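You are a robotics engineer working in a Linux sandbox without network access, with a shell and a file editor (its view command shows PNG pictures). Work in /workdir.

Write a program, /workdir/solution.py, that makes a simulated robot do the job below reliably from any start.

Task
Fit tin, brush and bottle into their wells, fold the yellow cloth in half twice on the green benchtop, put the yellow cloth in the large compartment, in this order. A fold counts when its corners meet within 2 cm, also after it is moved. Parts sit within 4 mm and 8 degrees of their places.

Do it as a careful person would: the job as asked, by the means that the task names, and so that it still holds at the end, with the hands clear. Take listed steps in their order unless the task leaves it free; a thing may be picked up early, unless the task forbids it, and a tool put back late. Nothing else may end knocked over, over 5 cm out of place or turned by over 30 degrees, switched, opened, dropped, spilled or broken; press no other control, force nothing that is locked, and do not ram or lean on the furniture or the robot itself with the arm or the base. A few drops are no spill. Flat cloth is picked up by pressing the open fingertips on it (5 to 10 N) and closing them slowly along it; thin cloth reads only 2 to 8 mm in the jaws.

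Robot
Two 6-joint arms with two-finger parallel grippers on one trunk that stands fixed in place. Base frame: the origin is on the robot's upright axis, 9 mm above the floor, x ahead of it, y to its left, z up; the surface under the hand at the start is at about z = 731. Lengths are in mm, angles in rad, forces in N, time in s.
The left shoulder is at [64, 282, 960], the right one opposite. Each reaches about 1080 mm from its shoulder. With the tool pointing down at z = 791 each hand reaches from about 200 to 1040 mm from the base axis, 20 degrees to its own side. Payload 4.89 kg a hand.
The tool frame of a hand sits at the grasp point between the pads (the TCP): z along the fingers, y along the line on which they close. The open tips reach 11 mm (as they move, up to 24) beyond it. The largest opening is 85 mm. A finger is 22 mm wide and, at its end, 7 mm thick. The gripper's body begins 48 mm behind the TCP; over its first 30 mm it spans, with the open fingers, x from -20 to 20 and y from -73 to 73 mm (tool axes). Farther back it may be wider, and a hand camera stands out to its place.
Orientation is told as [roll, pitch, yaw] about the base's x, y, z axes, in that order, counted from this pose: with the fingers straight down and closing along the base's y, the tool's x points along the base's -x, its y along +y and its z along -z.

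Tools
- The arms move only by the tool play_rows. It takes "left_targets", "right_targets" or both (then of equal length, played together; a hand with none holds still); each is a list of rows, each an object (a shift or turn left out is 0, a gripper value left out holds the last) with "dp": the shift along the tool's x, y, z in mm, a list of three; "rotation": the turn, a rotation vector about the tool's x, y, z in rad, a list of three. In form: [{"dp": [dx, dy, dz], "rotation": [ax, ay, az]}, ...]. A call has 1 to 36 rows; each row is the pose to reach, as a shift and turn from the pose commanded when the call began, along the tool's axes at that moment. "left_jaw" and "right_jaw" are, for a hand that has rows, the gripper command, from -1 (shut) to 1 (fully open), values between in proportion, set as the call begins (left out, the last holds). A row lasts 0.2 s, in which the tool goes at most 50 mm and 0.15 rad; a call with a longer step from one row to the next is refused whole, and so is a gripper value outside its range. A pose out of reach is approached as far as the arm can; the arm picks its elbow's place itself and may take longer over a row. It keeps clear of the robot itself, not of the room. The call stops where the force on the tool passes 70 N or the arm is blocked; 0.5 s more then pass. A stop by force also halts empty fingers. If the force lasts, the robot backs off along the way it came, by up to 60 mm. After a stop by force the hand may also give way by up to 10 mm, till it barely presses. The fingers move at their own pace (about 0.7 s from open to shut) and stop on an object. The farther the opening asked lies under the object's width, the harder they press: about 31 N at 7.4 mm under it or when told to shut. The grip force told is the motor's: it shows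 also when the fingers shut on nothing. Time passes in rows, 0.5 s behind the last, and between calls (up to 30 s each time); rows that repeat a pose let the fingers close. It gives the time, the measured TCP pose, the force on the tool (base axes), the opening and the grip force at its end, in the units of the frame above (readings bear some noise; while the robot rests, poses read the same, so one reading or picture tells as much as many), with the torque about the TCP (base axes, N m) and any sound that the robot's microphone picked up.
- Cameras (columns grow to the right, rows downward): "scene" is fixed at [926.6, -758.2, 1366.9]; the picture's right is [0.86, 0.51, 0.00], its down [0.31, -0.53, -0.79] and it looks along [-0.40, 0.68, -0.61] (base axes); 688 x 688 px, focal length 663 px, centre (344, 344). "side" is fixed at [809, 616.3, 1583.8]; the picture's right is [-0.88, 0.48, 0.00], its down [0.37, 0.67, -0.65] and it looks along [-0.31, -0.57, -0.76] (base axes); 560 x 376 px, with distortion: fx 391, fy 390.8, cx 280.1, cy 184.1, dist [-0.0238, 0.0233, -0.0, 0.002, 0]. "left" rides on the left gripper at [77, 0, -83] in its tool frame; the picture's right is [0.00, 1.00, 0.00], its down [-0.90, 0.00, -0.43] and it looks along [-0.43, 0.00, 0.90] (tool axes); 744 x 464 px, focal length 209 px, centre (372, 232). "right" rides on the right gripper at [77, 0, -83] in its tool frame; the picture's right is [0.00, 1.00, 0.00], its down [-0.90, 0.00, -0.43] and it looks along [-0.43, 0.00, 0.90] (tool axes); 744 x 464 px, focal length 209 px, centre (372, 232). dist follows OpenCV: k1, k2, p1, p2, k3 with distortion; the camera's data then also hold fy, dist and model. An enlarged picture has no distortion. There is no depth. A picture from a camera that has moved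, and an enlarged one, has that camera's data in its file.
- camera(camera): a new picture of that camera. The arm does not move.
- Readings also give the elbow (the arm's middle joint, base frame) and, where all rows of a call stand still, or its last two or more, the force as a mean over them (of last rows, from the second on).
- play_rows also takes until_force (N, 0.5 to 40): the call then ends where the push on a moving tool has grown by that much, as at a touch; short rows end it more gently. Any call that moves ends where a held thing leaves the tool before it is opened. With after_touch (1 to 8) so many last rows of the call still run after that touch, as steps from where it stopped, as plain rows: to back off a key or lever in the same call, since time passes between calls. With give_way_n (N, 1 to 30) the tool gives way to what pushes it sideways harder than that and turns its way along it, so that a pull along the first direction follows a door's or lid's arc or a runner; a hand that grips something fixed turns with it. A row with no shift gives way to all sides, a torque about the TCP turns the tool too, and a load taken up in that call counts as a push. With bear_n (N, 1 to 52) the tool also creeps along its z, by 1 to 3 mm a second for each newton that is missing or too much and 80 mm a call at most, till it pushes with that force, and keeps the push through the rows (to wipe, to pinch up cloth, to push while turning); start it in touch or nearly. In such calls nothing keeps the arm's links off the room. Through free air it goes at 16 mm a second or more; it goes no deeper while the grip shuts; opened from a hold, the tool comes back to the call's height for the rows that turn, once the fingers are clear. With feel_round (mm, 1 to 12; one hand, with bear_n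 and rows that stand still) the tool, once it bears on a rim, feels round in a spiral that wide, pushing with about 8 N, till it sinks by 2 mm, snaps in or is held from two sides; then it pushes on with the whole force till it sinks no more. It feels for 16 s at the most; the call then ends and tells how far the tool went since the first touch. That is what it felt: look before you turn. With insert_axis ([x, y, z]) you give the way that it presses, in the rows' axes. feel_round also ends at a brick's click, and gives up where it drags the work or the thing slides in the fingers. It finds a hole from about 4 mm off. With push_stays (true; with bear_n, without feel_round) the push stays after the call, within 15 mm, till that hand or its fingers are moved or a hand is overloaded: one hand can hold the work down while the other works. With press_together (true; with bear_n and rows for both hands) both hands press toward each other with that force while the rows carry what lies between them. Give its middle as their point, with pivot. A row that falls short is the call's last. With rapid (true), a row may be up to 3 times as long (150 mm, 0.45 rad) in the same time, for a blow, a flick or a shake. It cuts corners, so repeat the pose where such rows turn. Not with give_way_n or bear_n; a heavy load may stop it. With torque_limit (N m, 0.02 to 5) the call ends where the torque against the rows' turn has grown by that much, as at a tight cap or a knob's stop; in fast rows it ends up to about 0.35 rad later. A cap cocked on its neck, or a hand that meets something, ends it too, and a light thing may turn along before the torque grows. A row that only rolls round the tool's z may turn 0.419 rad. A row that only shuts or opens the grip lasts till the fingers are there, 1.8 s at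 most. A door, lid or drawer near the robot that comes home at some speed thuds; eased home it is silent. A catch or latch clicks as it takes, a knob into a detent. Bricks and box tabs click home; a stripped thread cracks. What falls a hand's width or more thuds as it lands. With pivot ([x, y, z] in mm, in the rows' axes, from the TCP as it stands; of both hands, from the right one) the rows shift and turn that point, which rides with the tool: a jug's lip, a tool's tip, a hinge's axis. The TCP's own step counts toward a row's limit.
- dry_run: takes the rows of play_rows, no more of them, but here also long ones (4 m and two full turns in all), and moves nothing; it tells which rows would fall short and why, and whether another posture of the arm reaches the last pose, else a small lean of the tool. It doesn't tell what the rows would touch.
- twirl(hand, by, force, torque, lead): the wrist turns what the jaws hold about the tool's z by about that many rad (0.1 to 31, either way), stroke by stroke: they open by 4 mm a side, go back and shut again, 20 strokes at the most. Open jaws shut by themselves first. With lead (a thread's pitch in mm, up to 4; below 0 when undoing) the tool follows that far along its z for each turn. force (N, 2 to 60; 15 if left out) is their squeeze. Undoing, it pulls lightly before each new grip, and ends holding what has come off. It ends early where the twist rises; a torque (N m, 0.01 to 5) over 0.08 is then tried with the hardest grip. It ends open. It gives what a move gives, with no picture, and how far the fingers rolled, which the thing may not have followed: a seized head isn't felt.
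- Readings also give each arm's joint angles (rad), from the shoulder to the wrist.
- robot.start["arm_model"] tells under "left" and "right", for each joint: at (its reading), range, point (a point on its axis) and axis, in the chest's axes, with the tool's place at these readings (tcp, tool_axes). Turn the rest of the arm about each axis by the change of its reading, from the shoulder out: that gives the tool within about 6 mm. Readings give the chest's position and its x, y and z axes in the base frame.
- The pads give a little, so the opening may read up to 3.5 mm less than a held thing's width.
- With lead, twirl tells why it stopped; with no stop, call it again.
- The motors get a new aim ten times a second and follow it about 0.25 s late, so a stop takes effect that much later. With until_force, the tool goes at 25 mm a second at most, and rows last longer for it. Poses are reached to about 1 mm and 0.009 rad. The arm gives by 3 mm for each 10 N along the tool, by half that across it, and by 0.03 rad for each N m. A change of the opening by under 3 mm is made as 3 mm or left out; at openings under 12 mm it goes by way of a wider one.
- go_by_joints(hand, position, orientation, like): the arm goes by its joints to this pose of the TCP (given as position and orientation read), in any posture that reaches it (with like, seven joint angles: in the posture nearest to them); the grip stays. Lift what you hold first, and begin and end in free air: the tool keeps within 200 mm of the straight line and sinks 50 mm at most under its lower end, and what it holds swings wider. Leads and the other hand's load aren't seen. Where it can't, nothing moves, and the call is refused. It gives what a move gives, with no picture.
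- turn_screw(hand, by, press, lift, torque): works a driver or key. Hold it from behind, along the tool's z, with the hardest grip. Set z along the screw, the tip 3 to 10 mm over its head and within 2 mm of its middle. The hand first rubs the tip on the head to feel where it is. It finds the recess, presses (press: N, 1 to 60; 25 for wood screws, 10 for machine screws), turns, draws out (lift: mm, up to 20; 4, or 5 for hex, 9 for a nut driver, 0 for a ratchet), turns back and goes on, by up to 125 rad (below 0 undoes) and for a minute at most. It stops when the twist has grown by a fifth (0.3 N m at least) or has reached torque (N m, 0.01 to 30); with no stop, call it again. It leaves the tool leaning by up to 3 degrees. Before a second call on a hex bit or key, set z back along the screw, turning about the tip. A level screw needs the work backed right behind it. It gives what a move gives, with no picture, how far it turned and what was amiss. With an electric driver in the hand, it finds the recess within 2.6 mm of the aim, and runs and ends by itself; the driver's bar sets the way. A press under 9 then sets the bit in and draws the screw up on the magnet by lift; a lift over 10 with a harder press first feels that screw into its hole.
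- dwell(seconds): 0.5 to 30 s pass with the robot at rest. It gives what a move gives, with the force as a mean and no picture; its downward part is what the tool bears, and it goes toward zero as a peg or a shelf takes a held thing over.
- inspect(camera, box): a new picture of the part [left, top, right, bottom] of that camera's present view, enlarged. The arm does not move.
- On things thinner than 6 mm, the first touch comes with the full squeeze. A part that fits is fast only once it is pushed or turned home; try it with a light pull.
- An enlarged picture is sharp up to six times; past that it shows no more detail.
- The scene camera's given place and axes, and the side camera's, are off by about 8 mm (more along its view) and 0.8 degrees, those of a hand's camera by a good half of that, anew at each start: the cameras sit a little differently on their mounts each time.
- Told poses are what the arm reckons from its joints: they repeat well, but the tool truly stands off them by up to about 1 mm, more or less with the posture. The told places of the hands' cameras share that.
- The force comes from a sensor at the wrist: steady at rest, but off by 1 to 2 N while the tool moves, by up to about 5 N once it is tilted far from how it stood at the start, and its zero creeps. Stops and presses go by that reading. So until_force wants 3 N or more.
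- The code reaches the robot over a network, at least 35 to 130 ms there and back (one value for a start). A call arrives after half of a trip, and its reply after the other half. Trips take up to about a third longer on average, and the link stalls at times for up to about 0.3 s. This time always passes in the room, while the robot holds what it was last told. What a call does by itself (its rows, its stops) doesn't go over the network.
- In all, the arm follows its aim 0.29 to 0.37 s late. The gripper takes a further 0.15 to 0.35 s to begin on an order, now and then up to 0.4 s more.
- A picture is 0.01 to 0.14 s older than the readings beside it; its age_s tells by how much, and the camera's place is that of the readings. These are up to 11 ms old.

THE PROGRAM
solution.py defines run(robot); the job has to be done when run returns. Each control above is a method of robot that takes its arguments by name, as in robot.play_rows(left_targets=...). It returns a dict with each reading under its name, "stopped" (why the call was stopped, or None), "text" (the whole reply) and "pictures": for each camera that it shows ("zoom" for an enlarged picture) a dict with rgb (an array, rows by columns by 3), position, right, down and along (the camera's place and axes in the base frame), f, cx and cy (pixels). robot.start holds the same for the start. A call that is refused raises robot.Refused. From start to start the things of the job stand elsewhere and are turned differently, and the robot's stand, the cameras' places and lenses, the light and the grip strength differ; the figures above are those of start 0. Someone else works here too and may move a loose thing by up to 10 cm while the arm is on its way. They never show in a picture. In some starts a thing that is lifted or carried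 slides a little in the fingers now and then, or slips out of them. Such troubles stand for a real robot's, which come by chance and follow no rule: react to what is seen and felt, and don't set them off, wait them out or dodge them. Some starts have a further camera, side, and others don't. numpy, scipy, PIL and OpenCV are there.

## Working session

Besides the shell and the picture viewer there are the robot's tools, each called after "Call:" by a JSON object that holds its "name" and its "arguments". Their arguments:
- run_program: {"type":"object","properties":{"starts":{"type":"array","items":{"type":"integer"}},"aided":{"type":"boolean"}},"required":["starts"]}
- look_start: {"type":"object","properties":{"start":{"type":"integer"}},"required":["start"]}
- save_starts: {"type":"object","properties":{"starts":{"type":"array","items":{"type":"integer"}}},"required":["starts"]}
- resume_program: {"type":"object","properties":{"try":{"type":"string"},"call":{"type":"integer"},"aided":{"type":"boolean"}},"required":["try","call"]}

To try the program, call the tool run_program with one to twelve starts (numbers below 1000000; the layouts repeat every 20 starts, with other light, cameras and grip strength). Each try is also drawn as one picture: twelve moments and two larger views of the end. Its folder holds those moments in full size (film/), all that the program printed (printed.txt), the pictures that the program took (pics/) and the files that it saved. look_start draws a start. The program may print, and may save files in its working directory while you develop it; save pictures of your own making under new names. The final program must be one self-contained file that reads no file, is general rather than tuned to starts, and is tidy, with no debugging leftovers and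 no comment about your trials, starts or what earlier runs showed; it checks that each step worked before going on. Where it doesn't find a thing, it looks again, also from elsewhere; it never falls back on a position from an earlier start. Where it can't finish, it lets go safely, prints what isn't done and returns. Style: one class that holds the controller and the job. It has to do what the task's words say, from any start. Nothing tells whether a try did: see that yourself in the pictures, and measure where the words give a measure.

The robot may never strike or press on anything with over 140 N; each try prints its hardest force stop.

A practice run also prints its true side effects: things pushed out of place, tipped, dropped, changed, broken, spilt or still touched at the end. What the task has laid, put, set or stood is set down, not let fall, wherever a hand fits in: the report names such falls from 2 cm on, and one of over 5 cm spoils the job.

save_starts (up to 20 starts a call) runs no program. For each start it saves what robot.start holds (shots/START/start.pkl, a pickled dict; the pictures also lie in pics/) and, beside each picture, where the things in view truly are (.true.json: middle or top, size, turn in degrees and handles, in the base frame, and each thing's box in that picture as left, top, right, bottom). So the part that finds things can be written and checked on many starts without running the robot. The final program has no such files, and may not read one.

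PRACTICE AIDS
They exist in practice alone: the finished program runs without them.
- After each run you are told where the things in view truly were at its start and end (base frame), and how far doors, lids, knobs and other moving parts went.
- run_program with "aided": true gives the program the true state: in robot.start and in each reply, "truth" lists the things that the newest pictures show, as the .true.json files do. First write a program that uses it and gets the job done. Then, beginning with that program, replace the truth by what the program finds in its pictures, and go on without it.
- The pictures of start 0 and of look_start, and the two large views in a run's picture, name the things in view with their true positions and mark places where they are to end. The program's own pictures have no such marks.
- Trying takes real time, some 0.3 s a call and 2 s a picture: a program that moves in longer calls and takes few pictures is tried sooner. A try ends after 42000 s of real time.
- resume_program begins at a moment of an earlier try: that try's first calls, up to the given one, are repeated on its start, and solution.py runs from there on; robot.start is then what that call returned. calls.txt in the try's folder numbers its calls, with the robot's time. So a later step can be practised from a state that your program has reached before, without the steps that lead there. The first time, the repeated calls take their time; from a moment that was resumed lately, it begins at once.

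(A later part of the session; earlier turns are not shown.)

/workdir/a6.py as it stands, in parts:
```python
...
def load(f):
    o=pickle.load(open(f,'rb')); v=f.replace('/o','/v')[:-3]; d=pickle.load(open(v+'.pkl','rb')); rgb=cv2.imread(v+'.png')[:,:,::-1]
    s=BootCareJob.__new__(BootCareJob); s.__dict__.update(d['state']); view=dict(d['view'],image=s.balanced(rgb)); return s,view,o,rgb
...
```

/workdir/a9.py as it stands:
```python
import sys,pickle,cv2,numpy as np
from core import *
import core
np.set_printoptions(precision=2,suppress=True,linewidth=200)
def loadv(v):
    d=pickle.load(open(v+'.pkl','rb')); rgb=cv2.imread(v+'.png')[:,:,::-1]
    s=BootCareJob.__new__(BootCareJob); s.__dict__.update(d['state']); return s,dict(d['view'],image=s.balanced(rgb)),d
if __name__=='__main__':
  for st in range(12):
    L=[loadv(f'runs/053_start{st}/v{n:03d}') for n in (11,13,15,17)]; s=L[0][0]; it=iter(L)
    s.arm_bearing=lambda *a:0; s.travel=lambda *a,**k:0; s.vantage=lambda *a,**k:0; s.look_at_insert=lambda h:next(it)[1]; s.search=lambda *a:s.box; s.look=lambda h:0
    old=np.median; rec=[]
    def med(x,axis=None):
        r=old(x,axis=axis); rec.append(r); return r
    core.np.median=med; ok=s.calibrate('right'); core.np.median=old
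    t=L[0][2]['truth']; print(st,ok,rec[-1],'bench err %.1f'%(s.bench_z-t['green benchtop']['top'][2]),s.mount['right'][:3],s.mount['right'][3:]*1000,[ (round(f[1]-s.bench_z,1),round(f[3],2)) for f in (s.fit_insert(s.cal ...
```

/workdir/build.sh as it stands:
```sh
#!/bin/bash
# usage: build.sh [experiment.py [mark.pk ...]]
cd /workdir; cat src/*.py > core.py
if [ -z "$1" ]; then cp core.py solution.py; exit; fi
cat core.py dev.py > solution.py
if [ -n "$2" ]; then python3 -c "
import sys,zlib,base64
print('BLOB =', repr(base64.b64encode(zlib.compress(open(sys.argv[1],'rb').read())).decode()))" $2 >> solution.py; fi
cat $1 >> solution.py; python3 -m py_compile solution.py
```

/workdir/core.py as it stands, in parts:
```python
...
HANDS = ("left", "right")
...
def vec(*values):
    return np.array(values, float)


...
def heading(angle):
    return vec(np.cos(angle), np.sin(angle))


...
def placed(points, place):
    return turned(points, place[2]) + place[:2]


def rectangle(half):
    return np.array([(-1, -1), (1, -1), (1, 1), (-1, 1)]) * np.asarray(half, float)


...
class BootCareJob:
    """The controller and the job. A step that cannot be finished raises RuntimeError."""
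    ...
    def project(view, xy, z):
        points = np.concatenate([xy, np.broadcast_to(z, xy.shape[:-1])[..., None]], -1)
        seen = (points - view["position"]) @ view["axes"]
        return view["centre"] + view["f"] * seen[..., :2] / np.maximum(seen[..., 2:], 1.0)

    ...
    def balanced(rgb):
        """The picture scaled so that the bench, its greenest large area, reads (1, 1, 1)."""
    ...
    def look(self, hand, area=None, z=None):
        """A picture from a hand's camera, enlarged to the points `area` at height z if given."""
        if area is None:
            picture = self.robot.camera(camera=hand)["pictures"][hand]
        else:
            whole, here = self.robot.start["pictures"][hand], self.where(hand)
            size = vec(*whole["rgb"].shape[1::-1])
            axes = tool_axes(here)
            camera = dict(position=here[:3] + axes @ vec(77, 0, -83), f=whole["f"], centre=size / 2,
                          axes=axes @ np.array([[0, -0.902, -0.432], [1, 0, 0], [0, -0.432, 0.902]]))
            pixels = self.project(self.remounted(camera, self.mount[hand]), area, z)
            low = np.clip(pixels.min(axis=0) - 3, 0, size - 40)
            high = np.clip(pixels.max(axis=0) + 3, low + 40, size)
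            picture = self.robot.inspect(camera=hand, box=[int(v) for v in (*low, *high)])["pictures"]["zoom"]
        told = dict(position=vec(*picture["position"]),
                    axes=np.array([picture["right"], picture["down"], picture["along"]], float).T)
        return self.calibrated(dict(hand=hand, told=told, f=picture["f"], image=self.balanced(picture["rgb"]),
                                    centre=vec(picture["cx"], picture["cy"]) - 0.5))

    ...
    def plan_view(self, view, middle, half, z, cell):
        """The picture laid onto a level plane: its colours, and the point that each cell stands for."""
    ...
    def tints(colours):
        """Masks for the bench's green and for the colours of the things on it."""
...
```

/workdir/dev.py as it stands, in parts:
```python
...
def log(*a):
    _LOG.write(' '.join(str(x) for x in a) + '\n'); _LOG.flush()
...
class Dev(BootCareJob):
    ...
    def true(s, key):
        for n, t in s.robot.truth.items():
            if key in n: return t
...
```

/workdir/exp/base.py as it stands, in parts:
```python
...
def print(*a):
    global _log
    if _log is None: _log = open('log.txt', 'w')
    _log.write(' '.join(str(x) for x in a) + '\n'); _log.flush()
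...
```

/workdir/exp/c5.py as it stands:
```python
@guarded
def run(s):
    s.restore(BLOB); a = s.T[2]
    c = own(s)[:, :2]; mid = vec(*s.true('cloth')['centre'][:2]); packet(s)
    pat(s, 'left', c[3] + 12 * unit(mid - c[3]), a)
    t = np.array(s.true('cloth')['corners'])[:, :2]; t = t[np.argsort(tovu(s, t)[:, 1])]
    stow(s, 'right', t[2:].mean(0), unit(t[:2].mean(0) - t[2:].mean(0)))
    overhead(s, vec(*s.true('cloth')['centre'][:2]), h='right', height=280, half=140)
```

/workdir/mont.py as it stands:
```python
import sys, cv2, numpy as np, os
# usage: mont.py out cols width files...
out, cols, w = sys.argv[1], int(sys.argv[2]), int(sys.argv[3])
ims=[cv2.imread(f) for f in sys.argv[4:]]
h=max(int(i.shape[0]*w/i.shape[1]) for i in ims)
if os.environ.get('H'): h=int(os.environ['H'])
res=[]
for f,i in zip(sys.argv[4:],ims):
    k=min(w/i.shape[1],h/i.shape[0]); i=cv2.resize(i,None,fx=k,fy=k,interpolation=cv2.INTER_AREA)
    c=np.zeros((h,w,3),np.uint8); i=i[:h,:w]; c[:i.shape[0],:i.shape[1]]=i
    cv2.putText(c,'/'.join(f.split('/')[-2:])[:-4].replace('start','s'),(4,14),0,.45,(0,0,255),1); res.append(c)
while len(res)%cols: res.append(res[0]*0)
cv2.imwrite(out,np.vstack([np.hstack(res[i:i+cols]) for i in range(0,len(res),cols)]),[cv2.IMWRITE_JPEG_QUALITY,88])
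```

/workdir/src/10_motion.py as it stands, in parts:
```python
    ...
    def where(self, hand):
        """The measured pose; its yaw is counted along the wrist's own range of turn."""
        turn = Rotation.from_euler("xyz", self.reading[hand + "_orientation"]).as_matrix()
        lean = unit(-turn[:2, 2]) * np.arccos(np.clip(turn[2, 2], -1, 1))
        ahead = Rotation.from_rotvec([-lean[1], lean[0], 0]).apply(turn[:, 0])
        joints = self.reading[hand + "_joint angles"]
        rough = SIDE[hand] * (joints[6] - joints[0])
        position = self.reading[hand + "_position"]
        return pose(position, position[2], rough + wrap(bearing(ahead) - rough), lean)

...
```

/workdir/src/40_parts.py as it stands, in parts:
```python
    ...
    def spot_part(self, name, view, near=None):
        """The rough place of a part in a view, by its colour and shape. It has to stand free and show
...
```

```bash
cd /workdir && cat src/40_parts*; cat runs/060_start25/log.txt | cut -c1-220 | tail -40
```

```text
    # ------------------------------------------------------- finding the parts

    def box_outline(self, margin=0.0):
        return placed(rectangle(np.add(BOX_HALF, margin)) + BOX_MIDDLE, self.box)

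    def insert_top(self, margin=0.0):
        return placed(rectangle(np.add(INSERT_HALF, margin)), self.box)

    def well(self, name):
        return vec(*placed((0, PARTS[name]["well"]), self.box), self.box[2] + np.pi / 2)

    def ground(self, xy):
        """The height of the insert, the compartment's floor or the bench, whichever lies at xy."""
        if depth_inside(self.insert_top(3), xy) > 0:
            return INSERT_HEIGHT
        return FLOOR_HEIGHT if depth_inside(self.box_outline(), xy) > 0 else 0.0

    def cloth_patches(self, colours, points, share):
        """The outlines of the large patches on the bench that are at least `share` as yellow as the yellowest."""
        tints = self.tints(colours)
        warm = tints["warm"] & ~tints["red"] & self.region(self.bench, points) & ~self.region(self.insert_top(2), points)
        levels = np.sort(tints["yellowness"][warm & ~tints["dark"]])[::-1]
        count = int(5000 / (points[1, 0, 0] - points[0, 0, 0]) ** 2)
        if len(levels) <= count:
            return []
        yellow = warm & (tints["yellowness"] > share * max(levels[count], 0.42))
        return self.blobs(ndimage.binary_opening(yellow), points, least=5000)

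    def shows_lid(self, colours, points):
        return bool(self.blobs(self.tints(colours)["red"] & self.region(self.bench, points), points, least=500))

    def part_mask(self, name, colours, points):
        """The cells of a part's colour. The tin has a red lid and a pale bottom; the brush's wood is
        warm like cloth and insert, but redder."""
        tints = self.tints(colours)
        if name == "tin":
            return tints["red" if self.shows_lid(colours, points) else "pale"]
        if name == "bottle":
            return tints["blue"]
        wood, insert = tints["warm"] & ~tints["red"], self.region(self.insert_top(8), points)
        wood &= ~insert | (tints["redness"] > np.percentile(np.append(tints["redness"][wood & insert], 1), 40) + 0.06)
        for patch in self.cloth_patches(colours, points, 0.72):
            wood &= ~ndimage.binary_dilation(self.region(patch, points), iterations=2)
        return wood

    def spot_part(self, name, view, near=None):
        """The rough place of a part in a view, by its colour and shape. It has to stand free and show
        clearly, unless it is looked for `near` the place where it should be."""
        part, cell = PARTS[name], 2.0
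        middle, half, foot, best = (*BENCH_AREA, 0, 0.58) if near is None else (near[:2], 150, self.ground(near), 0.3)
        colours, points = self.plan_view(view, middle, half, self.bench_z + foot + part["outline_z"], cell)
        mask, on_bench = self.part_mask(name, colours, points), self.region(self.bench, points)
        if near is None and name == "brush":
            patches = ndimage.label(self.tints(colours)["warm"] & on_bench)[0]
            mask &= np.bincount(patches.ravel())[patches] * cell ** 2 < 7000
        allowed = ndimage.binary_erosion(on_bench, iterations=10)
        allowed &= ~self.tints(self.plan_view(view, middle, half, self.bench_z + foot, cell)[0])["bench"]
        offsets, found = np.dstack(np.mgrid[-28:29, -28:29]) * cell, None
        for angle in np.arange(0, np.pi, np.pi / 18) if name == "brush" else (0.0,):
            beyond = (abs(turned(offsets, -angle)) - part["half"]).max(axis=-1) if name == "brush" \
                else norm(offsets) - part["half"][0]
            inner, ring = beyond < -1, (beyond > 3) & (beyond < 12)
            score = cv2.filter2D(np.float32(mask), -1, inner / inner.sum() - 0.9 * ring / ring.sum()) * allowed
            if score.max() > best:
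                best, found = score.max(), vec(*points[np.unravel_index(score.argmax(), score.shape)], angle)
        return found

    def search_part(self, name, views=()):
        self.places[name] = self.search("the " + name, lambda view: self.spot_part(name, view), views)

    def take_stock(self):
        """Notes from above where the loose parts and the crumpled cloth lie."""
        self.travel("left", self.vantage("left", vec(450, 130), 450, 0.0), OPEN, rest=1)
        views = [self.look("left")]
        self.heap = self.search("the cloth", self.spot_cloth, views)[::4]
        for name in PARTS:
            self.search_part(name, views)

    def obstacles(self, but):
        """Points [x, y, height] along the rims of everything on the bench but one part."""
        rims = [(resampled(self.box_outline(), 8), INSERT_HEIGHT), (resampled(self.insert_top(), 8), INSERT_HEIGHT),
                (self.heap, HEAP_HEIGHT)]
        for name, part in PARTS.items():
            shape = self.outline((max(part["half"][0], part["width"] / 2), part["width"] / 2))[:, :2]
            if name in self.seated:
                rims.append((placed(shape, self.well(name)), INSERT_HEIGHT - WELL_DEPTH + part["height"]))
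            elif name != but:
                rims.append((placed(shape, self.places[name]), part["height"]))
        return np.vstack([np.column_stack([points, np.full(len(points), height)]) for points, height in rims])

    def finger_room(self, name, xy, yaw):
        """The least gap between the open hand, about to take a part, and the things around it."""
        things = self.obstacles(name)
        over_tips = things[:, 2] - self.ground(xy) - PARTS[name]["tips"]
        hand_half = np.column_stack([np.full(len(things), 14.0),
                                     PARTS[name]["width"] / 2 + np.interp(over_tips, [15, 60], [18, 42])])
        beyond = abs(turned(things[:, :2] - xy, -yaw)) - hand_half
        return beyond.max(axis=1)[over_tips > -3].min(initial=35.0)

    def grasp_yaw(self, hand, name, place):
        if name == "brush":
            return self.easy_yaw(hand, place, place[2])
        straight = self.arm_bearing(hand, place)
        return straight + max(np.arange(-1.5, 1.6, 0.15),
                              key=lambda twist: self.finger_room(name, place[:2], straight + twist) - 3 * abs(twist))

    def look_at_part(self, hand, name, place):
        return self.look(hand, rectangle((65, 65)) + place[:2], self.bench_z + self.ground(place) + PARTS[name]["outline_z"])

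    def locate(self, name):
        """Brings the camera of a hand that can take a part straight over it. Gives that hand."""
        for _ in range(8):
            rough = self.places[name]
            hand = "right" if self.spare_reach("right", pose(rough, self.bench_z + 135)) > 25 else self.handier(rough)
            self.travel(hand, self.vantage(hand, rough[:2], 215 + self.ground(rough), self.grasp_yaw(hand, name, rough), 5),
                        OPEN, rest=2)
            self.places[name] = self.spot_part(name, self.look(hand), rough)
            if self.places[name] is None:
                self.search_part(name)
            elif norm((self.places[name] - rough)[:2]) < 12:
                return hand
        raise RuntimeError(f"the {name} could not be located")

    def fit_part(self, name, view, rough, foot):
        """The exact place of a part that stands upright at the height `foot`, or None if it does not."""
        part, image = PARTS[name], view["image"]
        shade = image[..., 2] - image[..., 0] if name == "bottle" else image[..., 0] - image[..., 1]
        expected = self.bench_z + foot + part["outline_z"]
        place, z, _, share = self.fit_outline(view, shade, self.outline(part["half"]), rough, expected, (8, 4, 2))
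        return place if share > 0.82 and abs(z - expected) < 5 else None

    def lying_place(self, name, view, rough):
        """For a part that has fallen over, where to grip it and the direction of its foot; else None."""
        colours, points = self.plan_view(view, rough[:2], 60, self.bench_z + self.ground(rough) + 22, 1.0)
        if name == "tin":
            return None if self.shows_lid(colours, points) else vec(*rough[:2], self.grasp_yaw(view["hand"], name, rough))
        patches = self.blobs(self.part_mask(name, colours, points), points, least=120)
        if name == "bottle" and len(patches) > 1:
            label, cap = (extent(patch)[0] for patch in patches[:2])
            return vec(*(label + 0.25 * (cap - label)), bearing(label - cap))
        if name == "brush" and self.ground(rough) == 0:
            across = heading(rough[2] + np.pi / 2)
            along, aside = np.moveaxis(turned(points - rough[:2], -rough[2]), -1, 0)
            brown = self.tints(colours)["warm"] & (colours.max(axis=-1) < 0.7)
            bristles = aside[brown & (abs(along) < 25) & (abs(aside) < 28)]
            if len(bristles) > 350:
                return vec(*rough[:2], bearing(np.copysign(1, bristles.mean()) * across))
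        return None

    # ------------------------------------------------------- fitting the parts

    def holds(self, hand):
        return self.asked[hand] == 0 and self.opening(hand) > 15

    def take(self, hand, name, view, grasp, shape):
        """Grips a part at the place `grasp`, unless a last look shows that it no longer lies as it did in
        `view`. Tells whether it is held."""
        ground, width = self.bench_z + self.ground(grasp), shape["width"]
        opening = min(width + 16, OPEN)
        over = pose(grasp, ground + shape["height"] + 14 + tip_length(opening), grasp[2])
        self.move({hand: [at_height(over, self.where(hand)[2]), at_height(over, over[2] + 20)]}, jaws={hand: opening})
        self.settle(hand, over)
        was, now = (self.plan_view(seen, grasp[:2], 45, ground + shape["outline_z"], 1.0) for seen in (view, self.look(hand)))
        if self.tints(now[0])["bench"][self.part_mask(name, *was)].mean() > 0.3:
            return False
        if not self.touch_down(hand, ground + shape["tips"] + tip_length(width), force=6):
            self.grip({hand: 0}, rows=6)
        if not self.holds(hand) and shape["height"] < 40:
            self.nudge(hand, name, grasp)
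        return self.holds(hand)

    def nudge(self, hand, name, place):
        """Presses on a low part that could not be gripped and draws it away from what is in the fingers' way."""
        things = self.obstacles(name)[:, :2]
        way = max(map(heading, np.arange(0, 2 * np.pi, 0.4)), key=lambda d: norm(things - place[:2] - 8 * d).min())
        self.rise(hand, 100, step=20)
        self.grip({hand: 0})
        self.touch_down(hand, self.bench_z + 40)
        self.move({hand: self.where(hand) + pose(35 * way, 0)}, step=5, bear_n=4)
        self.rise(hand, 130)

    def let_go(self, hand):
        self.grip({hand: min(self.opening(hand) + 11, OPEN)})
        self.move({hand: drawn_back(self.where(hand), 60)}, step=20)

    def clear_height(self, name, start, end):
        """How high a carried part's foot has to be on the way from start to end."""
        things = self.obstacles(name)
        share = np.clip((things[:, :2] - start) @ (end - start) / max(norm(end - start) ** 2, 1), 0, 1)
        distance = norm(things[:, :2] - start - share[:, None] * (end - start))
        below = np.interp(distance, [60, 61, 110, 111], [0, 45, 70, 500])
        return max((things[:, 2] - below).max(), 0) + CARRYING_HEIGHT

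    def lowest_way(self, hand, name, goal):
        """The poses that carry a part to over `goal` as near the bench as the things on it allow."""
        start = self.where(hand)
        routes = [[start, goal]]
        for share in (0.0, 0.3, 0.6, 0.85, 1.0):
            for aside in (-180, -110, 110, 180):
                via = start + (goal - start) * share
                via[:2] += aside * turned(unit((goal - start)[:2]), np.pi / 2)
                if depth_inside(self.bench, via) > 70 and self.spare_reach(hand, via) > 30:
                    routes.append([start, via, goal])

        def lifted(route):
            stops = np.vstack([route[0]] + [np.linspace(a, b, int(norm((b - a)[:2]) / 30) + 2)[1:]
                                            for a, b in zip(route, route[1:])])
            legs = [self.clear_height(name, a[:2], b[:2]) for a, b in zip(stops, stops[1:])]
            stops[:, 2] = goal[2] + np.maximum(legs[:1] + legs, legs + legs[-1:])
            return stops

        return min(map(lifted, routes), key=lambda way: np.sum((way[:, 2] - goal[2] + 10) ** 2))

    def carry(self, hand, name, goal):
        """Carries a part to over `goal`, a pose at which its foot would stand on the bench. Before it is
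        raised over anything, the hand feels whether it has slid down. Tells whether it got there."""
        way = self.lowest_way(hand, name, goal)
        low = way[:, 2] < goal[2] + CARRYING_HEIGHT + 1
        for i, leg in enumerate(np.split(way, np.flatnonzero(low[:-1] & ~low[1:]) + 1)):
            if i and self.touch_down(hand, goal[2] + 5):
                return False
            if not (self.move({hand: leg}, step=30, until_force=8) and self.holds(hand)):
                return False
        return True

    def bare_spot(self, name, near, hands, room):
        """The spot nearest to `near` that these hands reach and that has `room` around it."""
        things = self.obstacles(name)[:, :2]

        def merit(xy):
            reach = min(self.spare_reach(hand, pose(xy, self.bench_z + 135)) for hand in hands)
            free = min(norm(things - xy).min(), depth_inside(self.bench, xy), -depth_inside(self.box_outline(), xy))
            return min(reach, free, room) - 0.02 * norm(xy - near[:2])

        return max((vec(x, y) for x in range(360, 900, 25) for y in range(-600, 400, 25)), key=merit)

    def set_aside(self, hand, name, standing):
        """Sets a held part on a bare spot that the right hand reaches. At the height `standing` of the
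        hand, its foot is about level with the bench."""
        here = self.where(hand)
        spot = self.bare_spot(name, here, {hand, "right"}, 110)
        yaw = self.easy_yaw(hand, spot, self.arm_bearing("right", spot)) if name == "brush" else here[3]
        self.carry(hand, name, pose(spot, standing, yaw))
        if self.holds(hand):
            self.touch_down(hand, standing - 25)

    def stand_up(self, hand, name, view, lying):
        """Takes a fallen part to a bare spot and turns it upright there."""
        shape, straight = FALLEN[name], self.arm_bearing(hand, lying)
        grasp = vec(*lying[:2], straight + np.clip(wrap(lying[2] - straight), -2.9, 2.9))
        if not self.take(hand, name, view, grasp, shape):
            return
        spot, to_pads = self.bare_spot(name, lying, [hand], 160), tip_length(shape["width"]) - 9

        def leaning(height, lean):
            return drawn_back(pose(spot, self.bench_z + height, yaw, lean * heading(yaw)), to_pads)

        for yaw in self.arm_bearing(hand, spot) + SIDE[hand] * vec(2.2, 2.7, -2.8, -2.4, 1.7):
            turn = [leaning(40, 0.5), leaning(52, 0.5 - np.pi / 2)]
            down = leaning(12, 0.45 - np.pi / 2)
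            if self.can_move({hand: [leaning(60, 0)] + turn + [down, drawn_back(down, 70), leaning(130, 0)]}):
                break
        arrived = self.carry(hand, name, leaning(15, 0))
        for _ in range(shape["turns"] if arrived else 0):
            self.touch_down(hand, self.bench_z + 15)
            height = drawn_back(self.where(hand), -to_pads)[2] - self.bench_z
            self.grip({hand: min(shape["width"] + 8, OPEN)})
            self.move({hand: leaning(height + 2, 0.5)}, until_force=15)
            self.grip({hand: 0})
            self.move({hand: turn}, until_force=15)
        if self.holds(hand):
            self.touch_down(hand, self.bench_z + 15)
        self.places[name] = vec(*self.fingertips(hand)[:2], yaw)
        self.let_go(hand)

    def lower_into_well(self, name, standing):
        """Brings the part in the right hand to its well and lowers it in; failing that, sets it down again."""
        well = self.well(name)
        goal = pose(well, standing, self.easy_yaw("right", well, well[2]))
        on_rim = standing + INSERT_HEIGHT
        if self.carry("right", name, goal):
            self.settle("right", at_height(goal, on_rim + 12))
            self.touch_down("right", on_rim - WELL_DEPTH - 4, step=2.5)
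            if self.where("right")[2] > on_rim - 3 and self.holds("right"):
                self.grip({"right": 0}, bear_n=8, feel_round=4)
            if self.where("right")[2] < on_rim - 3:
                return
        if self.holds("right") and depth_inside(self.box_outline(45), self.where("right")) > 0:
            self.set_aside("right", name, standing + WELL_DEPTH)
        elif self.holds("right"):
            self.touch_down("right", standing - 4)

    def sits_in_well(self, name):
        well, foot = self.well(name), INSERT_HEIGHT - WELL_DEPTH
        yaw = self.easy_yaw("right", well, well[2])
        self.travel("right", self.vantage("right", well[:2], 215 + foot, yaw), OPEN, rest=2)
        place = self.fit_part(name, self.look_at_part("right", name, well), well, foot)
        return place is not None and norm((place - well)[:2]) < 2.5

    def fit_into_well(self, name):
        part = PARTS[name]
        for _ in range(12):
            self.measure_box()
            if norm((self.places[name] - self.well(name))[:2]) < 25 and self.sits_in_well(name):
                self.seated.append(name)
                return
            hand = self.locate(name)
            rough = self.places[name]
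            view, foot = self.look_at_part(hand, name, rough), self.ground(rough)
            exact = self.fit_part(name, view, rough, foot)
            lying = self.lying_place(name, view, rough) if exact is None or name == "tin" else None
            place, askew = rough if exact is None else exact, exact is None and foot > 0
            if lying is not None:
                self.stand_up(hand, name, view, lying)
            elif self.take(hand, name, view, vec(*place[:2], self.grasp_yaw(hand, name, place)),
                           dict(part, tips=5.0) if askew else part):
                standing = self.where(hand)[2] - foot
                if hand == "right" and not askew and abs(self.opening(hand) + 1 - part["width"]) < 3.5:
                    self.lower_into_well(name, standing)
                else:
                    self.set_aside(hand, name, standing + askew * WELL_DEPTH)
                self.places[name] = self.where(hand)[[0, 1, 3]]
                self.let_go(hand)
        raise RuntimeError(f"the {name} would not go into its well")
[7 15s] search(the box, fn, (<view 2>, <view 3>), right) -> [ 781.22 -185.51    0.22] 
[9 19s] search(the box, fn, (<view 9>), right) -> [ 793.92 -187.4     0.21] 
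[28 64s] search(the cloth, fn, (<view 28>)) -> <(428, 2)> 
[28 64s] search(the tin, fn, (<view 28>)) -> [408. 462.   0.] 
[36 81s] search(the brush, fn, (<view 28>)) -> [520.   260.     1.22] 
[36 81s] search(the bottle, fn, (<view 28>)) -> [448. 398.   0.] 
places {'tin': array([408., 462.,   0.]), 'brush': array([520.  , 260.  ,   1.22]), 'bottle': array([448., 398.,   0.])} z err 1.2
MARK survey call 36
[39 90s] box [ 789.76 -192.41    0.21] err [ 0.1 -0.4]
[42 98s] locate(tin) -> left {centre: [408, 463, 745], yaw: -81, tilt: 0}
    fit dz -1.2 share 1.00
[43 98s] fit_part(tin, <view 43>, [408. 464.   0.], 0.00) -> [408.   462.95  -0.18] {centre: [408, 463, 745], yaw: -81, tilt: 0}
[49 110s] take(left, tin, <view 43>, [408.   462.95   1.56], {half:(28.00, 28.00), outline_z:21.50, height:25.00, width:56.00, tips:13.50, well:68.00, well_half:(29.00, 29.00)}) -> True {centre: [408, 463, 745], yaw: -81
 [50 130s] carry(left, tin, [585.   125.   765.8    1.56   0.     0.  ]) -> True {centre: [586, 126, 762], yaw: -81, tilt: 0}
[51 132s] set_aside(left, tin, 765.80) -> None {centre: [586, 126, 745], yaw: -81, tilt: 0}
[56 144s] box [ 789.5  -192.16    0.21] err [-0.1 -0.1]
[58 147s] locate(tin) -> right {centre: [586, 126, 745], yaw: -81, tilt: 0}
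    fit dz -0.1 share 1.00
[59 147s] fit_part(tin, <view 59>, [586. 125.   0.], 0.00) -> [586.47 125.37   0.12] {centre: [586, 126, 745], yaw: -81, tilt: 0}
[66 157s] take(right, tin, <view 59>, [586.47 125.37   0.63], {half:(28.00, 28.00), outline_z:21.50, height:25.00, width:56.00, tips:13.50, well:68.00, well_half:(29.00, 29.00)}) -> True {centre: [586, 126, 745], yaw: -8
 [69 174s] carry(right, tin, [ 774.99 -125.72  766.8     1.79    0.      0.  ]) -> True {centre: [775, -126, 791], yaw: -14, tilt: 0}
[73 180s] lower_into_well(tin, 766.80) -> None {centre: [775, -125, 763], yaw: -15, tilt: 0}
[77 188s] box [ 789.84 -192.2     0.21] err [ 0.2 -0.2]
    fit dz -1.6 share 1.00
 [79 192s] fit_part(tin, <view 79>, [ 775.33 -125.76    1.79], 18.00) -> [ 774.76 -125.14    1.33] {centre: [774, -125, 763], yaw: -15, tilt: 0}
[79 192s] sits_in_well(tin) -> True {centre: [774, -125, 763], yaw: -15, tilt: 0}
[81 196s] box [ 789.8  -192.38    0.21] err [ 0.2 -0.3]
VERDICT tin [-1.3  0.9] foot 17 tilt 0
VERDICT brush [-274.4  464.1] foot -1 tilt 0
VERDICT bottle [-360.1  669.5] foot -1 tilt 0
END 247.8 real 225.4081244468689 cpu 4.935816496
```

```bash
cd /workdir && for f in runs/059_start0 runs/060_start{21,22,23,24,27,28,29,30,31}; do echo "== $f"; awk '/MARK flat0/{p=1} /REOPEN/{exit} p' $f/log.txt | grep -E "^(REL (fold|down|stowed)|WIDTHS|MARK (once|flat|twice))" | cut -c1-120; done
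```

```text
== runs/059_start0
MARK flat0 call 349
WIDTHS [2.9, 2.0]
REL down (0 0 11) (30 -1 9) (32 -6 10) (0 0 11) base [-297.  193.]
REL fold1 (0 0 6) (7 2 15) (-6 5 14) (0 0 4) base [-308.  195.]
MARK once0 call 381
WIDTHS [2.9, 2.3]
WIDTHS [2.3]
WIDTHS [2.9]
REL down (0 0 0) (3 2 9) (-4 -26 30) (15 -27 15) xy 31 3d 39 base [-306.  198.]
REL fold2 (0 0 4) (3 4 4) (-2 6 6) (1 1 15) xy 6 3d 11 base [-303.  205.]
MARK twice0 call 432
WIDTHS [2.0]
REL stowed (0 0 7) (5 1 11) (3 4 13) (6 -5 21) xy 9 3d 16 base [-276. -262.]
== runs/060_start21
MARK flat0 call 222
WIDTHS [2.4, 1.9]
REL down (0 0 1) (29 -1 13) (34 4 23) (0 0 11) base [-314.  184.]
REL fold1 (0 0 1) (-1 0 12) (-8 10 3) (0 0 2) base [-316.  184.]
MARK once0 call 256
WIDTHS [1.9, 2.4]
WIDTHS [0.0]
WIDTHS [4.3]
REL down (0 0 1) (-4 1 7) (-22 -48 15) (-18 -45 6) xy 52 3d 54 base [-318.  184.]
REL fold2 (0 0 1) (-4 1 3) (-8 32 4) (2 24 8) xy 32 3d 33 base [-317.  189.]
== runs/060_start22
MARK flat0 call 232
WIDTHS [2.6, 2.6]
REL down (0 0 0) (33 5 10) (30 5 20) (0 0 5) base [-316.  345.]
REL fold1 (0 0 0) (5 2 17) (1 1 10) (0 0 3) base [-323.  344.]
MARK once0 call 264
WIDTHS [2.9, 2.6]
REL down (0 0 0) (1 1 11) (3 -28 17) (130 -141 22) xy 192 3d 193 base [-322.  343.]
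REL fold2 (0 0 0) (0 1 5) (5 9 10) (21 9 14) xy 22 3d 26 base [-322.  350.]
== runs/060_start23
MARK flat0 call 236
WIDTHS [2.4, 2.0]
REL down (0 0 6) (35 -7 28) (33 -8 25) (0 0 15) base [-162.  183.]
REL fold1 (0 0 3) (2 -1 5) (-1 1 9) (0 0 8) base [-170.  184.]
MARK once0 call 268
WIDTHS [4.4, 4.0]
REL down (0 0 2) (2 0 4) (2 -31 38) (-5 -32 14) xy 32 3d 47 base [-169.  186.]
REL fold2 (0 0 1) (1 1 2) (-7 10 4) (-8 5 14) xy 12 3d 15 base [-166.  193.]
MARK twice0 call 303
WIDTHS [4.0]
REL stowed (0 0 5) (4 -1 7) (2 3 13) (1 -6 18) xy 9 3d 14 base [-274. -274.]
== runs/060_start24
MARK flat0 call 398
WIDTHS [2.4, 2.4]
REL down (0 0 21) (22 3 24) (35 0 11) (0 0 8) base [-302.  173.]
REL fold1 (0 0 13) (-6 -1 13) (5 3 20) (0 0 5) base [-320.  179.]
MARK once0 call 430
WIDTHS [2.4, 8.0]
REL down (0 0 11) (-6 0 10) (-2 -34 31) (-1 -31 16) xy 34 3d 39 base [-324.  180.]
REL fold2 (0 0 2) (-3 -2 2) (-8 5 4) (1 5 13) xy 9 3d 13 base [-332.  190.]
MARK twice0 call 469
WIDTHS [3.6]
REL stowed (0 0 14) (-1 -2 14) (-6 3 16) (-4 -1 19) xy 6 3d 6 base [-270. -259.]
== runs/060_start27
MARK flat0 call 177
WIDTHS [2.3, 2.1]
REL down (0 0 14) (30 1 20) (33 9 38) (0 0 4) base [-146.  166.]
REL fold1 (0 0 8) (-2 -2 10) (1 -1 13) (0 0 3) base [-156.  164.]
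MARK once0 call 209
WIDTHS [4.4, 2.3]
WIDTHS [6.0]
REL down (0 0 5) (-3 -1 5) (9 -35 38) (-6 -37 17) xy 36 3d 49 base [-161.  169.]
REL fold2 (0 0 1) (-4 -2 2) (-7 -8 3) (-9 7 6) xy 14 3d 14 base [-162.  185.]
MARK twice0 call 250
WIDTHS [2.9]
REL stowed (0 0 7) (-1 -2 8) (-3 0 8) (-4 6 15) xy 8 3d 10 base [-275. -272.]
== runs/060_start28
MARK flat0 call 171
WIDTHS [3.4, 2.3]
REL down (0 0 12) (26 -4 15) (27 -1 27) (0 0 20) base [-289.  238.]
REL fold1 (0 0 5) (-4 -4 11) (2 -5 12) (0 0 10) base [-301.  240.]
MARK once0 call 203
WIDTHS [2.3, 1.5]
WIDTHS [0.0]
WIDTHS [0.0]
MARK once0 call 231
WIDTHS [10.3, 2.3]
WIDTHS [2.3]
WIDTHS [3.0]
REL down (0 0 5) (-5 -3 6) (2 -31 32) (3 -31 17) xy 31 3d 41 base [-303.  239.]
REL fold2 (0 0 4) (-5 -3 5) (-1 4 9) (2 -16 8) xy 20 3d 20 base [-307.  242.]
== runs/060_start29
MARK flat0 call 269
WIDTHS [2.6, 2.6]
REL down (0 0 1) (32 1 17) (29 -6 10) (0 0 11) base [-225.  233.]
REL fold1 (0 0 1) (1 5 7) (3 3 20) (0 0 3) base [-232.  233.]
MARK once0 call 301
WIDTHS [2.9, 2.9]
REL down (0 0 1) (1 5 5) (-4 -28 39) (9 -28 17) xy 34 3d 47 base [-231.  233.]
REL fold2 (0 0 1) (2 5 1) (0 15 1) (4 11 9) xy 15 3d 15 base [-230.  240.]
MARK twice0 call 336
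WIDTHS [3.5]
REL stowed (0 0 5) (3 2 6) (8 8 6) (10 0 15) xy 11 3d 14 base [-274. -261.]
== runs/060_start30
MARK flat0 call 330
WIDTHS [2.4, 2.4]
REL down (0 0 18) (29 -7 24) (29 -2 10) (0 0 10) base [-237.  284.]
REL fold1 (0 0 0) (1 -1 5) (0 -4 10) (0 0 8) base [-252.  283.]
MARK once0 call 362
WIDTHS [2.4, 2.4]
WIDTHS [3.2]
REL down (0 0 0) (0 0 2) (10 -28 27) (18 -28 30) xy 33 3d 45 base [-252.  281.]
REL fold2 (0 0 0) (-3 1 1) (3 16 11) (8 13 11) xy 16 3d 19 base [-252.  286.]
MARK twice0 call 403
WIDTHS [2.0]
REL stowed (0 0 4) (-2 -6 6) (19 3 17) (17 -4 16) xy 22 3d 25 base [-250. -155.]
== runs/060_start31
MARK flat0 call 455
WIDTHS [2.3, 2.3]
REL down (0 0 0) (37 -7 25) (28 -4 10) (0 0 15) base [-291.  173.]
REL fold1 (0 0 0) (5 0 3) (1 0 16) (0 0 10) base [-301.  173.]
MARK once0 call 487
WIDTHS [2.3, 3.9]
REL down (0 0 0) (3 2 1) (12 -29 32) (0 -29 16) xy 31 3d 44 base [-300.  175.]
REL fold2 (0 0 0) (3 3 0) (4 18 9) (7 11 16) xy 18 3d 20 base [-299.  183.]
MARK twice0 call 525
WIDTHS [3.1]
REL stowed (0 0 4) (4 1 5) (10 11 14) (10 -1 22) xy 14 3d 20 base [-282. -262.]
```

```bash
cd /workdir && H=300 python3 mont.py view/m.jpg 4 400 runs/060_start23/v236.png runs/060_start23/v268.png runs/060_start23/v300.png runs/060_start23/v317.png runs/060_start30/v330.png runs/060_start30/v362.png runs/060_start30/v400.png runs/060_start25/v083.png; grep -n "SEE" runs/060_start30/log.txt | head -14 | cut -c1-200; ls runs/060_start25
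```

```text
78:SEE [168 386s] (-93 438 0) (-85 322 0) (46 220 0) (-161 313 0) open 0.29 quad [116. 297. 230. 121.] stray 27 [19.  7. 26.  0.]
80:SEE [180 416s] (-92 438 0) (-90 326 0) (58 220 0) (-166 317 0) open 0.32 quad [151. 308. 220. 108.] stray 28 [ 9. 28.  6. 11.]
82:SEE [192 448s] (-90 441 0) (-79 336 0) (74 214 0) (-171 306 0) open 0.36 quad [147. 309. 224. 125.] stray 25 [10. 19.  6. 10.]
84:SEE [204 480s] (-84 450 0) (-80 333 3) (84 212 0) (-184 295 1) open 0.39 quad [167. 305. 225. 133.] stray 21 [12. 13. -0.  8.]
86:SEE [216 512s] (-82 447 1) (-70 337 3) (97 206 0) (-183 281 0) open 0.43 quad [181. 333. 245. 135.] stray 17 [10. 17. 17.  3.]
89:SEE [232 559s] (37 298 0) (100 4 0) (-208 -13 0) (-218 281 0) open 0.95 quad [321. 306. 297. 310.] stray 13 [12. 12. 13.  9.]
94:SEE [285 663s] (56 312 0) (121 21 0) (-194 0 0) (-194 312 0) open 0.97 quad [318. 305. 301. 313.] stray 16 [ 1.  6. 16.  9.]
97:SEE [301 713s] (-236 282 20) (-195 -13 8) (108 16 5) (56 322 11) open 0.98 quad [312. 316. 308. 308.] stray 9 [ 9. -1.  7.  1.]
100:SEE [330 772s] (-237 283 18) (-199 -18 10) (110 16 5) (62 326 11) open 0.99 quad [312. 319. 311. 309.] stray 4 [ 3. -0.  3.  1.]
111:SEE [362 836s] (-252 283 0) (-210 -22 8) (-210 -26 10) (-251 282 5) open 0.51 quad [157. 318. 157. 315.] stray 4 [-0.  3.  2.  4.]
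125:SEE [400 919s] (-252 286 0) (-245 300 11) (-249 303 11) (-255 287 1) open 0.26 quad [161. 159. 157. 162.] stray 14 [-0.  2. 14.  8.]
133:SEE [417 966s] (-250 -155 4) (-233 -159 16) (-231 -152 17) (-252 -161 6) open 0.26 quad [164. 159. 166. 171.] stray 14 [ 1.  4. 13. 14.]
138:SEE [424 982s] (-250 -155 4) (-233 -159 16) (-231 -152 17) (-252 -161 6) open 0.26 quad [165. 159. 165. 171.] stray 12 [ 1.  4. 12. 12.]
141:SEE [436 1021s] (-161 135 34) (-58 -45 12) (5 111 3) (-59 224 0) open 0.44 quad [169. 279. 145. 291.] stray 34 [34. 26. 31. 16.]
calls.txt
film
film.png
log.txt
mark_survey.pk
pics
printed.txt
solution.py
v002.pkl
v002.png
v003.pkl
v003.png
v009.pkl
v009.png
v011.pkl
v011.png
v013.pkl
v013.png
v015.pkl
v015.png
v017.pkl
v017.png
v020.pkl
v020.png
v022.pkl
v022.png
v024.pkl
v024.png
v026.pkl
v026.png
v028.pkl
v028.png
v030.pkl
v030.png
v033.pkl
v033.png
v036.pkl
v036.png
v039.pkl
v039.png
v042.pkl
v042.png
v043.pkl
v043.png
v047.pkl
v047.png
v056.pkl
v056.png
v058.pkl
v058.png
v059.pkl
v059.png
v064.pkl
v064.png
v077.pkl
v077.png
v079.pkl
v079.png
v081.pkl
v081.png
v083.pkl
v083.png
v086.pkl
v086.png
v088.pkl
v088.png
v090.pkl
v090.png
v092.pkl
v092.png
v094.pkl
v094.png
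v096.pkl
v096.png
v098.pkl
v098.png
```

View /workdir/view/m.jpg

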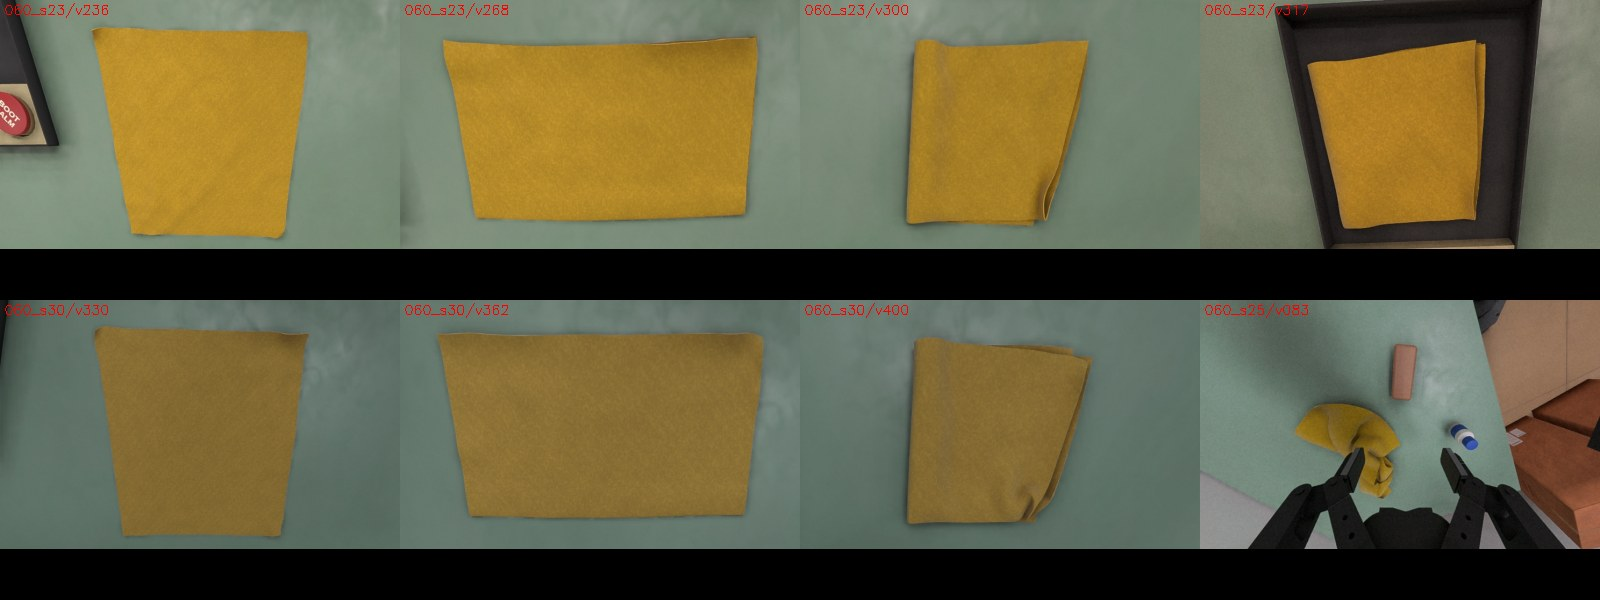

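```bash
cd /workdir && ./build.sh && cat > d2.py <<'E'
from a9 import *
for n in (28,30,33,36,83,86,88,90,92,94,96,98):
    s,v,d=loadv(f'runs/060_start25/v{n:03d}')
    t=[x for k,x in d['truth'].items() if 'brush' in k][0]
    c=vec(*t['centre'][:2]); col,pts=s.plan_view(v,c,10,s.bench_z+22,2.0); T=s.tints(col)
    r,g,b=np.log(col.reshape(-1,3)).mean(0); a,bb=r-g,b-g
    print(n,s.places.get('brush'),s.spot_part('brush',v,s.places.get('brush')),s.spot_part('brush',v),'a %.2f b %.2f hue %.0f'%(a,bb,np.degrees(np.arctan2(bb-.12,a-.16))),'red',T['red'].mean().round(2),'warm',T['warm'].mean())
    t=[x for k,x in d['truth'].items() if 'tin' in k][0]
    c=vec(*t['centre'][:2]); col,pts=s.plan_view(v,c,22,t['foot_top_z'][1],2.0); T=s.tints(col)
    if T['red'].sum()>20:
        r,g,b=np.median(np.log(col[T['red']]),0); a,bb=r-g,b-g; print('      tin a %.2f b %.2f hue %.0f'%(a,bb,np.degrees(np.arctan2(bb-.12,a-.16))))
E
python3 d2.py; cat c5.py
```

```text
28 None None None a 0.46 b -0.07 hue -33 red 0.67 warm 1.0
      tin a 0.97 b 0.29 hue 12
30 None None None a 0.46 b -0.09 hue -35 red 0.79 warm 1.0
      tin a 0.93 b 0.28 hue 12
33 None None None a 0.52 b -0.14 hue -36 red 0.61 warm 1.0
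36 None [520.   260.     1.22] [520.   260.     1.22] a 0.40 b -0.02 hue -31 red 0.01 warm 1.0
83 [520.   260.     1.22] [638.   286.     2.62] [480.   486.     1.57] a 0.47 b -0.05 hue -28 red 0.95 warm 1.0
86 [638.   286.     2.62] [686.   402.     1.57] None a 0.07 b -0.00 hue -125 red 0.02 warm 0.17355371900826447
88 [686.   402.     1.57] [680.   504.     2.09] None a 0.00 b 0.00 hue -143 red 0.0 warm 0.0
90 [680.   504.     2.09] [598.   374.     1.57] [520.   264.     1.05] a 0.43 b -0.05 hue -32 red 0.01 warm 1.0
92 [598.   374.     1.57] [680.   504.     2.27] None a 0.00 b 0.00 hue -143 red 0.0 warm 0.0
94 [680.   504.     2.27] [608.   374.     1.57] [520.   264.     1.05] a 0.42 b -0.04 hue -32 red 0.02 warm 1.0
      tin a 0.74 b 0.16 hue 4
96 [608.   374.     1.57] [678.   504.     2.27] None a 0.00 b 0.00 hue -143 red 0.0 warm 0.0
98 [678.   504.     2.27] [598.   374.     1.57] [520.   262.     1.05] a 0.42 b -0.05 hue -32 red 0.0 warm 1.0
      tin a 0.74 b 0.17 hue 4
from a9 import *
import glob
for f,n,p in (('058_start0/v085','tin',(778,-164)),('058_start0/v071','tin',(778,-164)),('058_start7/v075','brush',(600,-300)),('058_start9/v119','brush',(770,-520))):
    s,v,d=loadv(f'runs/{f}'); print(f,s.spot_part(n,v,vec(*p,0)),s.spot_part(n,v))
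K=dict(tin='red balm tin',brush='boot brush',bottle='small oil bottle'); A=[]
for f in sorted(glob.glob('runs/0[345][37]_start*/v002.png'))+sorted(glob.glob('runs/05[568]_start*/v028.png')):
    s,view,d=loadv(f[:-4]); t=d['truth']; b=t['green benchtop']; s.bench_z=b['top'][2]; a=np.radians(b['yaw']+90)
    s.bench=placed(rectangle((345,610)),vec(*b['top'][:2],a)); s.box=vec(*(vec(*t['black care box']['centre'][:2])+103*heading(a)),a)
    for n,k in K.items():
        p=s.spot_part(n,view); e=None if p is None else norm(p[:2]-t[k]['centre'][:2])
        if e is None or e>25: print(f[5:-4].replace('start',''),n[:3],None if e is None else round(e), end=' | ')
        elif n=='tin': A.append(np.percentile(s.tints(s.plan_view(view,p[:2],18,s.bench_z+22,2.0)[0])['redness'],65))
print(np.sort(A)[:8])
```

Call:
{"name": "save_starts", "arguments": {"starts": [1000,1001,1002,1003,1004,1005,1006,1007,1008,1009,1010,1011,1012,1013,1014,1015,1016,1017,1018,1019]}}

```text
shots/1000: start.pkl, pics/000_scene.true.json, pics/000_right.true.json, pics/000_left.true.json, pics/000_side.true.json
shots/1001: start.pkl, pics/000_scene.true.json, pics/000_right.true.json, pics/000_left.true.json, pics/000_side.true.json
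shots/1002: start.pkl, pics/000_scene.true.json, pics/000_right.true.json, pics/000_left.true.json, pics/000_side.true.json
shots/1003: start.pkl, pics/000_scene.true.json, pics/000_right.true.json, pics/000_left.true.json, pics/000_side.true.json
shots/1004: start.pkl, pics/000_scene.true.json, pics/000_right.true.json, pics/000_left.true.json, pics/000_side.true.json
shots/1005: start.pkl, pics/000_scene.true.json, pics/000_right.true.json, pics/000_left.true.json, pics/000_side.true.json
shots/1006: start.pkl, pics/000_scene.true.json, pics/000_right.true.json, pics/000_left.true.json, pics/000_side.true.json
shots/1007: start.pkl, pics/000_scene.true.json, pics/000_right.true.json, pics/000_left.true.json, pics/000_side.true.json
shots/1008: start.pkl, pics/000_scene.true.json, pics/000_right.true.json, pics/000_left.true.json, pics/000_side.true.json
shots/1009: start.pkl, pics/000_scene.true.json, pics/000_right.true.json, pics/000_left.true.json, pics/000_side.true.json
shots/1010: start.pkl, pics/000_scene.true.json, pics/000_right.true.json, pics/000_left.true.json, pics/000_side.true.json
shots/1011: start.pkl, pics/000_scene.true.json, pics/000_right.true.json, pics/000_left.true.json, pics/000_side.true.json
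shots/1012: start.pkl, pics/000_scene.true.json, pics/000_right.true.json, pics/000_left.true.json, pics/000_side.true.json
shots/1013: start.pkl, pics/000_scene.true.json, pics/000_right.true.json, pics/000_left.true.json, pics/000_side.true.json
shots/1014: start.pkl, pics/000_scene.true.json, pics/000_right.true.json, pics/000_left.true.json, pics/000_side.true.json
shots/1015: start.pkl, pics/000_scene.true.json, pics/000_right.true.json, pics/000_left.true.json, pics/000_side.true.json
shots/1016: start.pkl, pics/000_scene.true.json, pics/000_right.true.json, pics/000_left.true.json, pics/000_side.true.json
shots/1017: start.pkl, pics/000_scene.true.json, pics/000_right.true.json, pics/000_left.true.json, pics/000_side.true.json
shots/1018: start.pkl, pics/000_scene.true.json, pics/000_right.true.json, pics/000_left.true.json, pics/000_side.true.json
shots/1019: start.pkl, pics/000_scene.true.json, pics/000_right.true.json, pics/000_left.true.json, pics/000_side.true.json
```

```bash
cd /workdir; ls shots | tr '\n' ' '; ls shots/0 shots/0/pics; python3 -c "
import json;d=json.load(open('shots/0/pics/000_left.true.json'));print(str(d)[:900])"
```

```text
0 1 10 1000 1001 1002 1003 1004 1005 1006 1007 1008 1009 1010 1011 1012 1013 1014 1015 1016 1017 1018 1019 11 12 13 14 15 16 17 18 19 2 3 4 5 6 7 8 9 shots/0:
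pics
start.pkl

shots/0/pics:
000_left.json
000_left.png
000_left.true.json
000_right.json
000_right.png
000_right.true.json
000_scene.json
000_scene.png
000_scene.true.json
000_side.json
000_side.png
000_side.true.json
{'time_s': 0.0, 'things': [{'name': 'red balm tin', 'centre': [557.0, 405.0, 743.0], 'size': [56.0, 56.0, 25.0], 'yaw': 30.0, 'tilt': 0, 'foot_top_z': [731.0, 756.0], 'box': [409, 171, 440, 202]}, {'name': 'boot brush', 'centre': [581.0, 296.0, 745.0], 'size': [80.0, 34.0, 28.0], 'yaw': 75.0, 'tilt': 0, 'foot_top_z': [731.0, 759.0], 'box': [348, 185, 390, 212]}, {'name': 'small oil bottle', 'centre': [532.0, 163.0, 764.0], 'size': [30.0, 30.0, 66.0], 'yaw': -27.0, 'tilt': 0, 'foot_top_z': [731.0, 797.0], 'box': [283, 164, 309, 184]}, {'name': 'yellow cloth', 'centre': [764.0, 230.0, 752.0], 'corners': [[889.0, 146.0, 731.0], [713.0, 371.0, 736.0], [713.0, 371.0, 736.0], [798.0, 90.0, 740.0]], 'top_z': 799.0, 'own_corners': [[713.0, 371.0, 736.0], [737.0, 219.0, 731.0], [889.0, 146.0, 731.0], [675.0, 188.0, 731.0]], 'lies_open': 0.28, 'box': [286, 237, 401, 307]}, {'name': 'green benchtop
```

```bash
cd /workdir && cat > d3.py <<'E'
from a9 import *
import glob,json,os
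def shot(n,hand):
    d=pickle.load(open(f'shots/{n}/start.pkl','rb')); p=d['pictures'][hand]
    T={}
    for f in glob.glob(f'shots/{n}/pics/*.true.json'):
        for t in json.load(open(f))['things']: T[t['name']]=t
    s=BootCareJob.__new__(BootCareJob); b=T['green benchtop']; s.bench_z=b['top'][2]; a=np.radians(b['yaw']+90)
    s.bench=placed(rectangle((345,610)),vec(*b['top'][:2],a)); s.box=vec(*(vec(*T['black care box']['centre'][:2])+103*heading(a)),a); s.places={}; s.seated=[]
    v=dict(hand=hand,position=vec(*p['position']),axes=np.array([p['right'],p['down'],p['along']],float).T,f=p['f'],image=s.balanced(p['rgb']),centre=vec(p['cx'],p['cy'])-.5)
    return s,v,T
def views():
    for n in sorted(map(int,os.listdir('shots'))):
        for h in HANDS: yield (f's{n}{h[0]}',*shot(n,h))
    for f in sorted(glob.glob('runs/06*_start*/v028.png')):
        s,v,d=loadv(f[:-4]); s.places={}; yield (f[5:-9].replace('start',''),s,v,d['truth'])
K=dict(tin='red balm tin',brush='boot brush',bottle='small oil bottle',cloth='yellow cloth')
if __name__=='__main__':
  A={k:[] for k in ('tin','brush','cloth','insert')}
  for tag,s,v,T in views():
    for k,half,z in (('tin',16,25),('brush',7,28),('cloth',25,15),('insert',5,28)):
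        c=vec(*T[K[k]]['centre'][:2]) if k!='insert' else placed((28,-50),s.box)
        px=s.project(v,c,s.bench_z+z)
        if not(20<px[0]<720 and 10<px[1]<235): continue
        col=np.log(s.plan_view(v,c,half,s.bench_z+z,1.0)[0].reshape(-1,3)); a,b=col[:,0]-col[:,1],col[:,2]-col[:,1]
        m=(a-b)>=np.percentile(a-b,60); a,b=np.median(a[m]),np.median(b[m])
        if a>0.12: A[k].append((a,b,np.degrees(np.arctan2(b-.12,a-.16)),np.median(col[m,1]),tag))
  for k,L in A.items():
    X=np.array([l[:4] for l in L]); print(k,len(L))
    for j,nm in enumerate(('a','b','hue','green')): print('  ',nm,np.percentile(X[:,j],[0,3,10,50,90,97,100]),L[X[:,j].argmin()][4],L[X[:,j].argmax()][4])
E
python3 d3.py
```

```text
Traceback (most recent call last):
  File "/workdir/d3.py", line 20, in <module>
    for tag,s,v,T in views():
                     ~~~~~^^
  File "/workdir/d3.py", line 14, in views
    for h in HANDS: yield (f's{n}{h[0]}',*shot(n,h))
                                          ~~~~^^^^^
  File "/workdir/d3.py", line 9, in shot
    s.bench=placed(rectangle((345,610)),vec(*b['top'][:2],a)); s.box=vec(*(vec(*T['black care box']['centre'][:2])+103*heading(a)),a); s.places={}; s.seated=[]
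                                                                                ~^^^^^^^^^^^^^^^^^^
KeyError: 'black care box'
```

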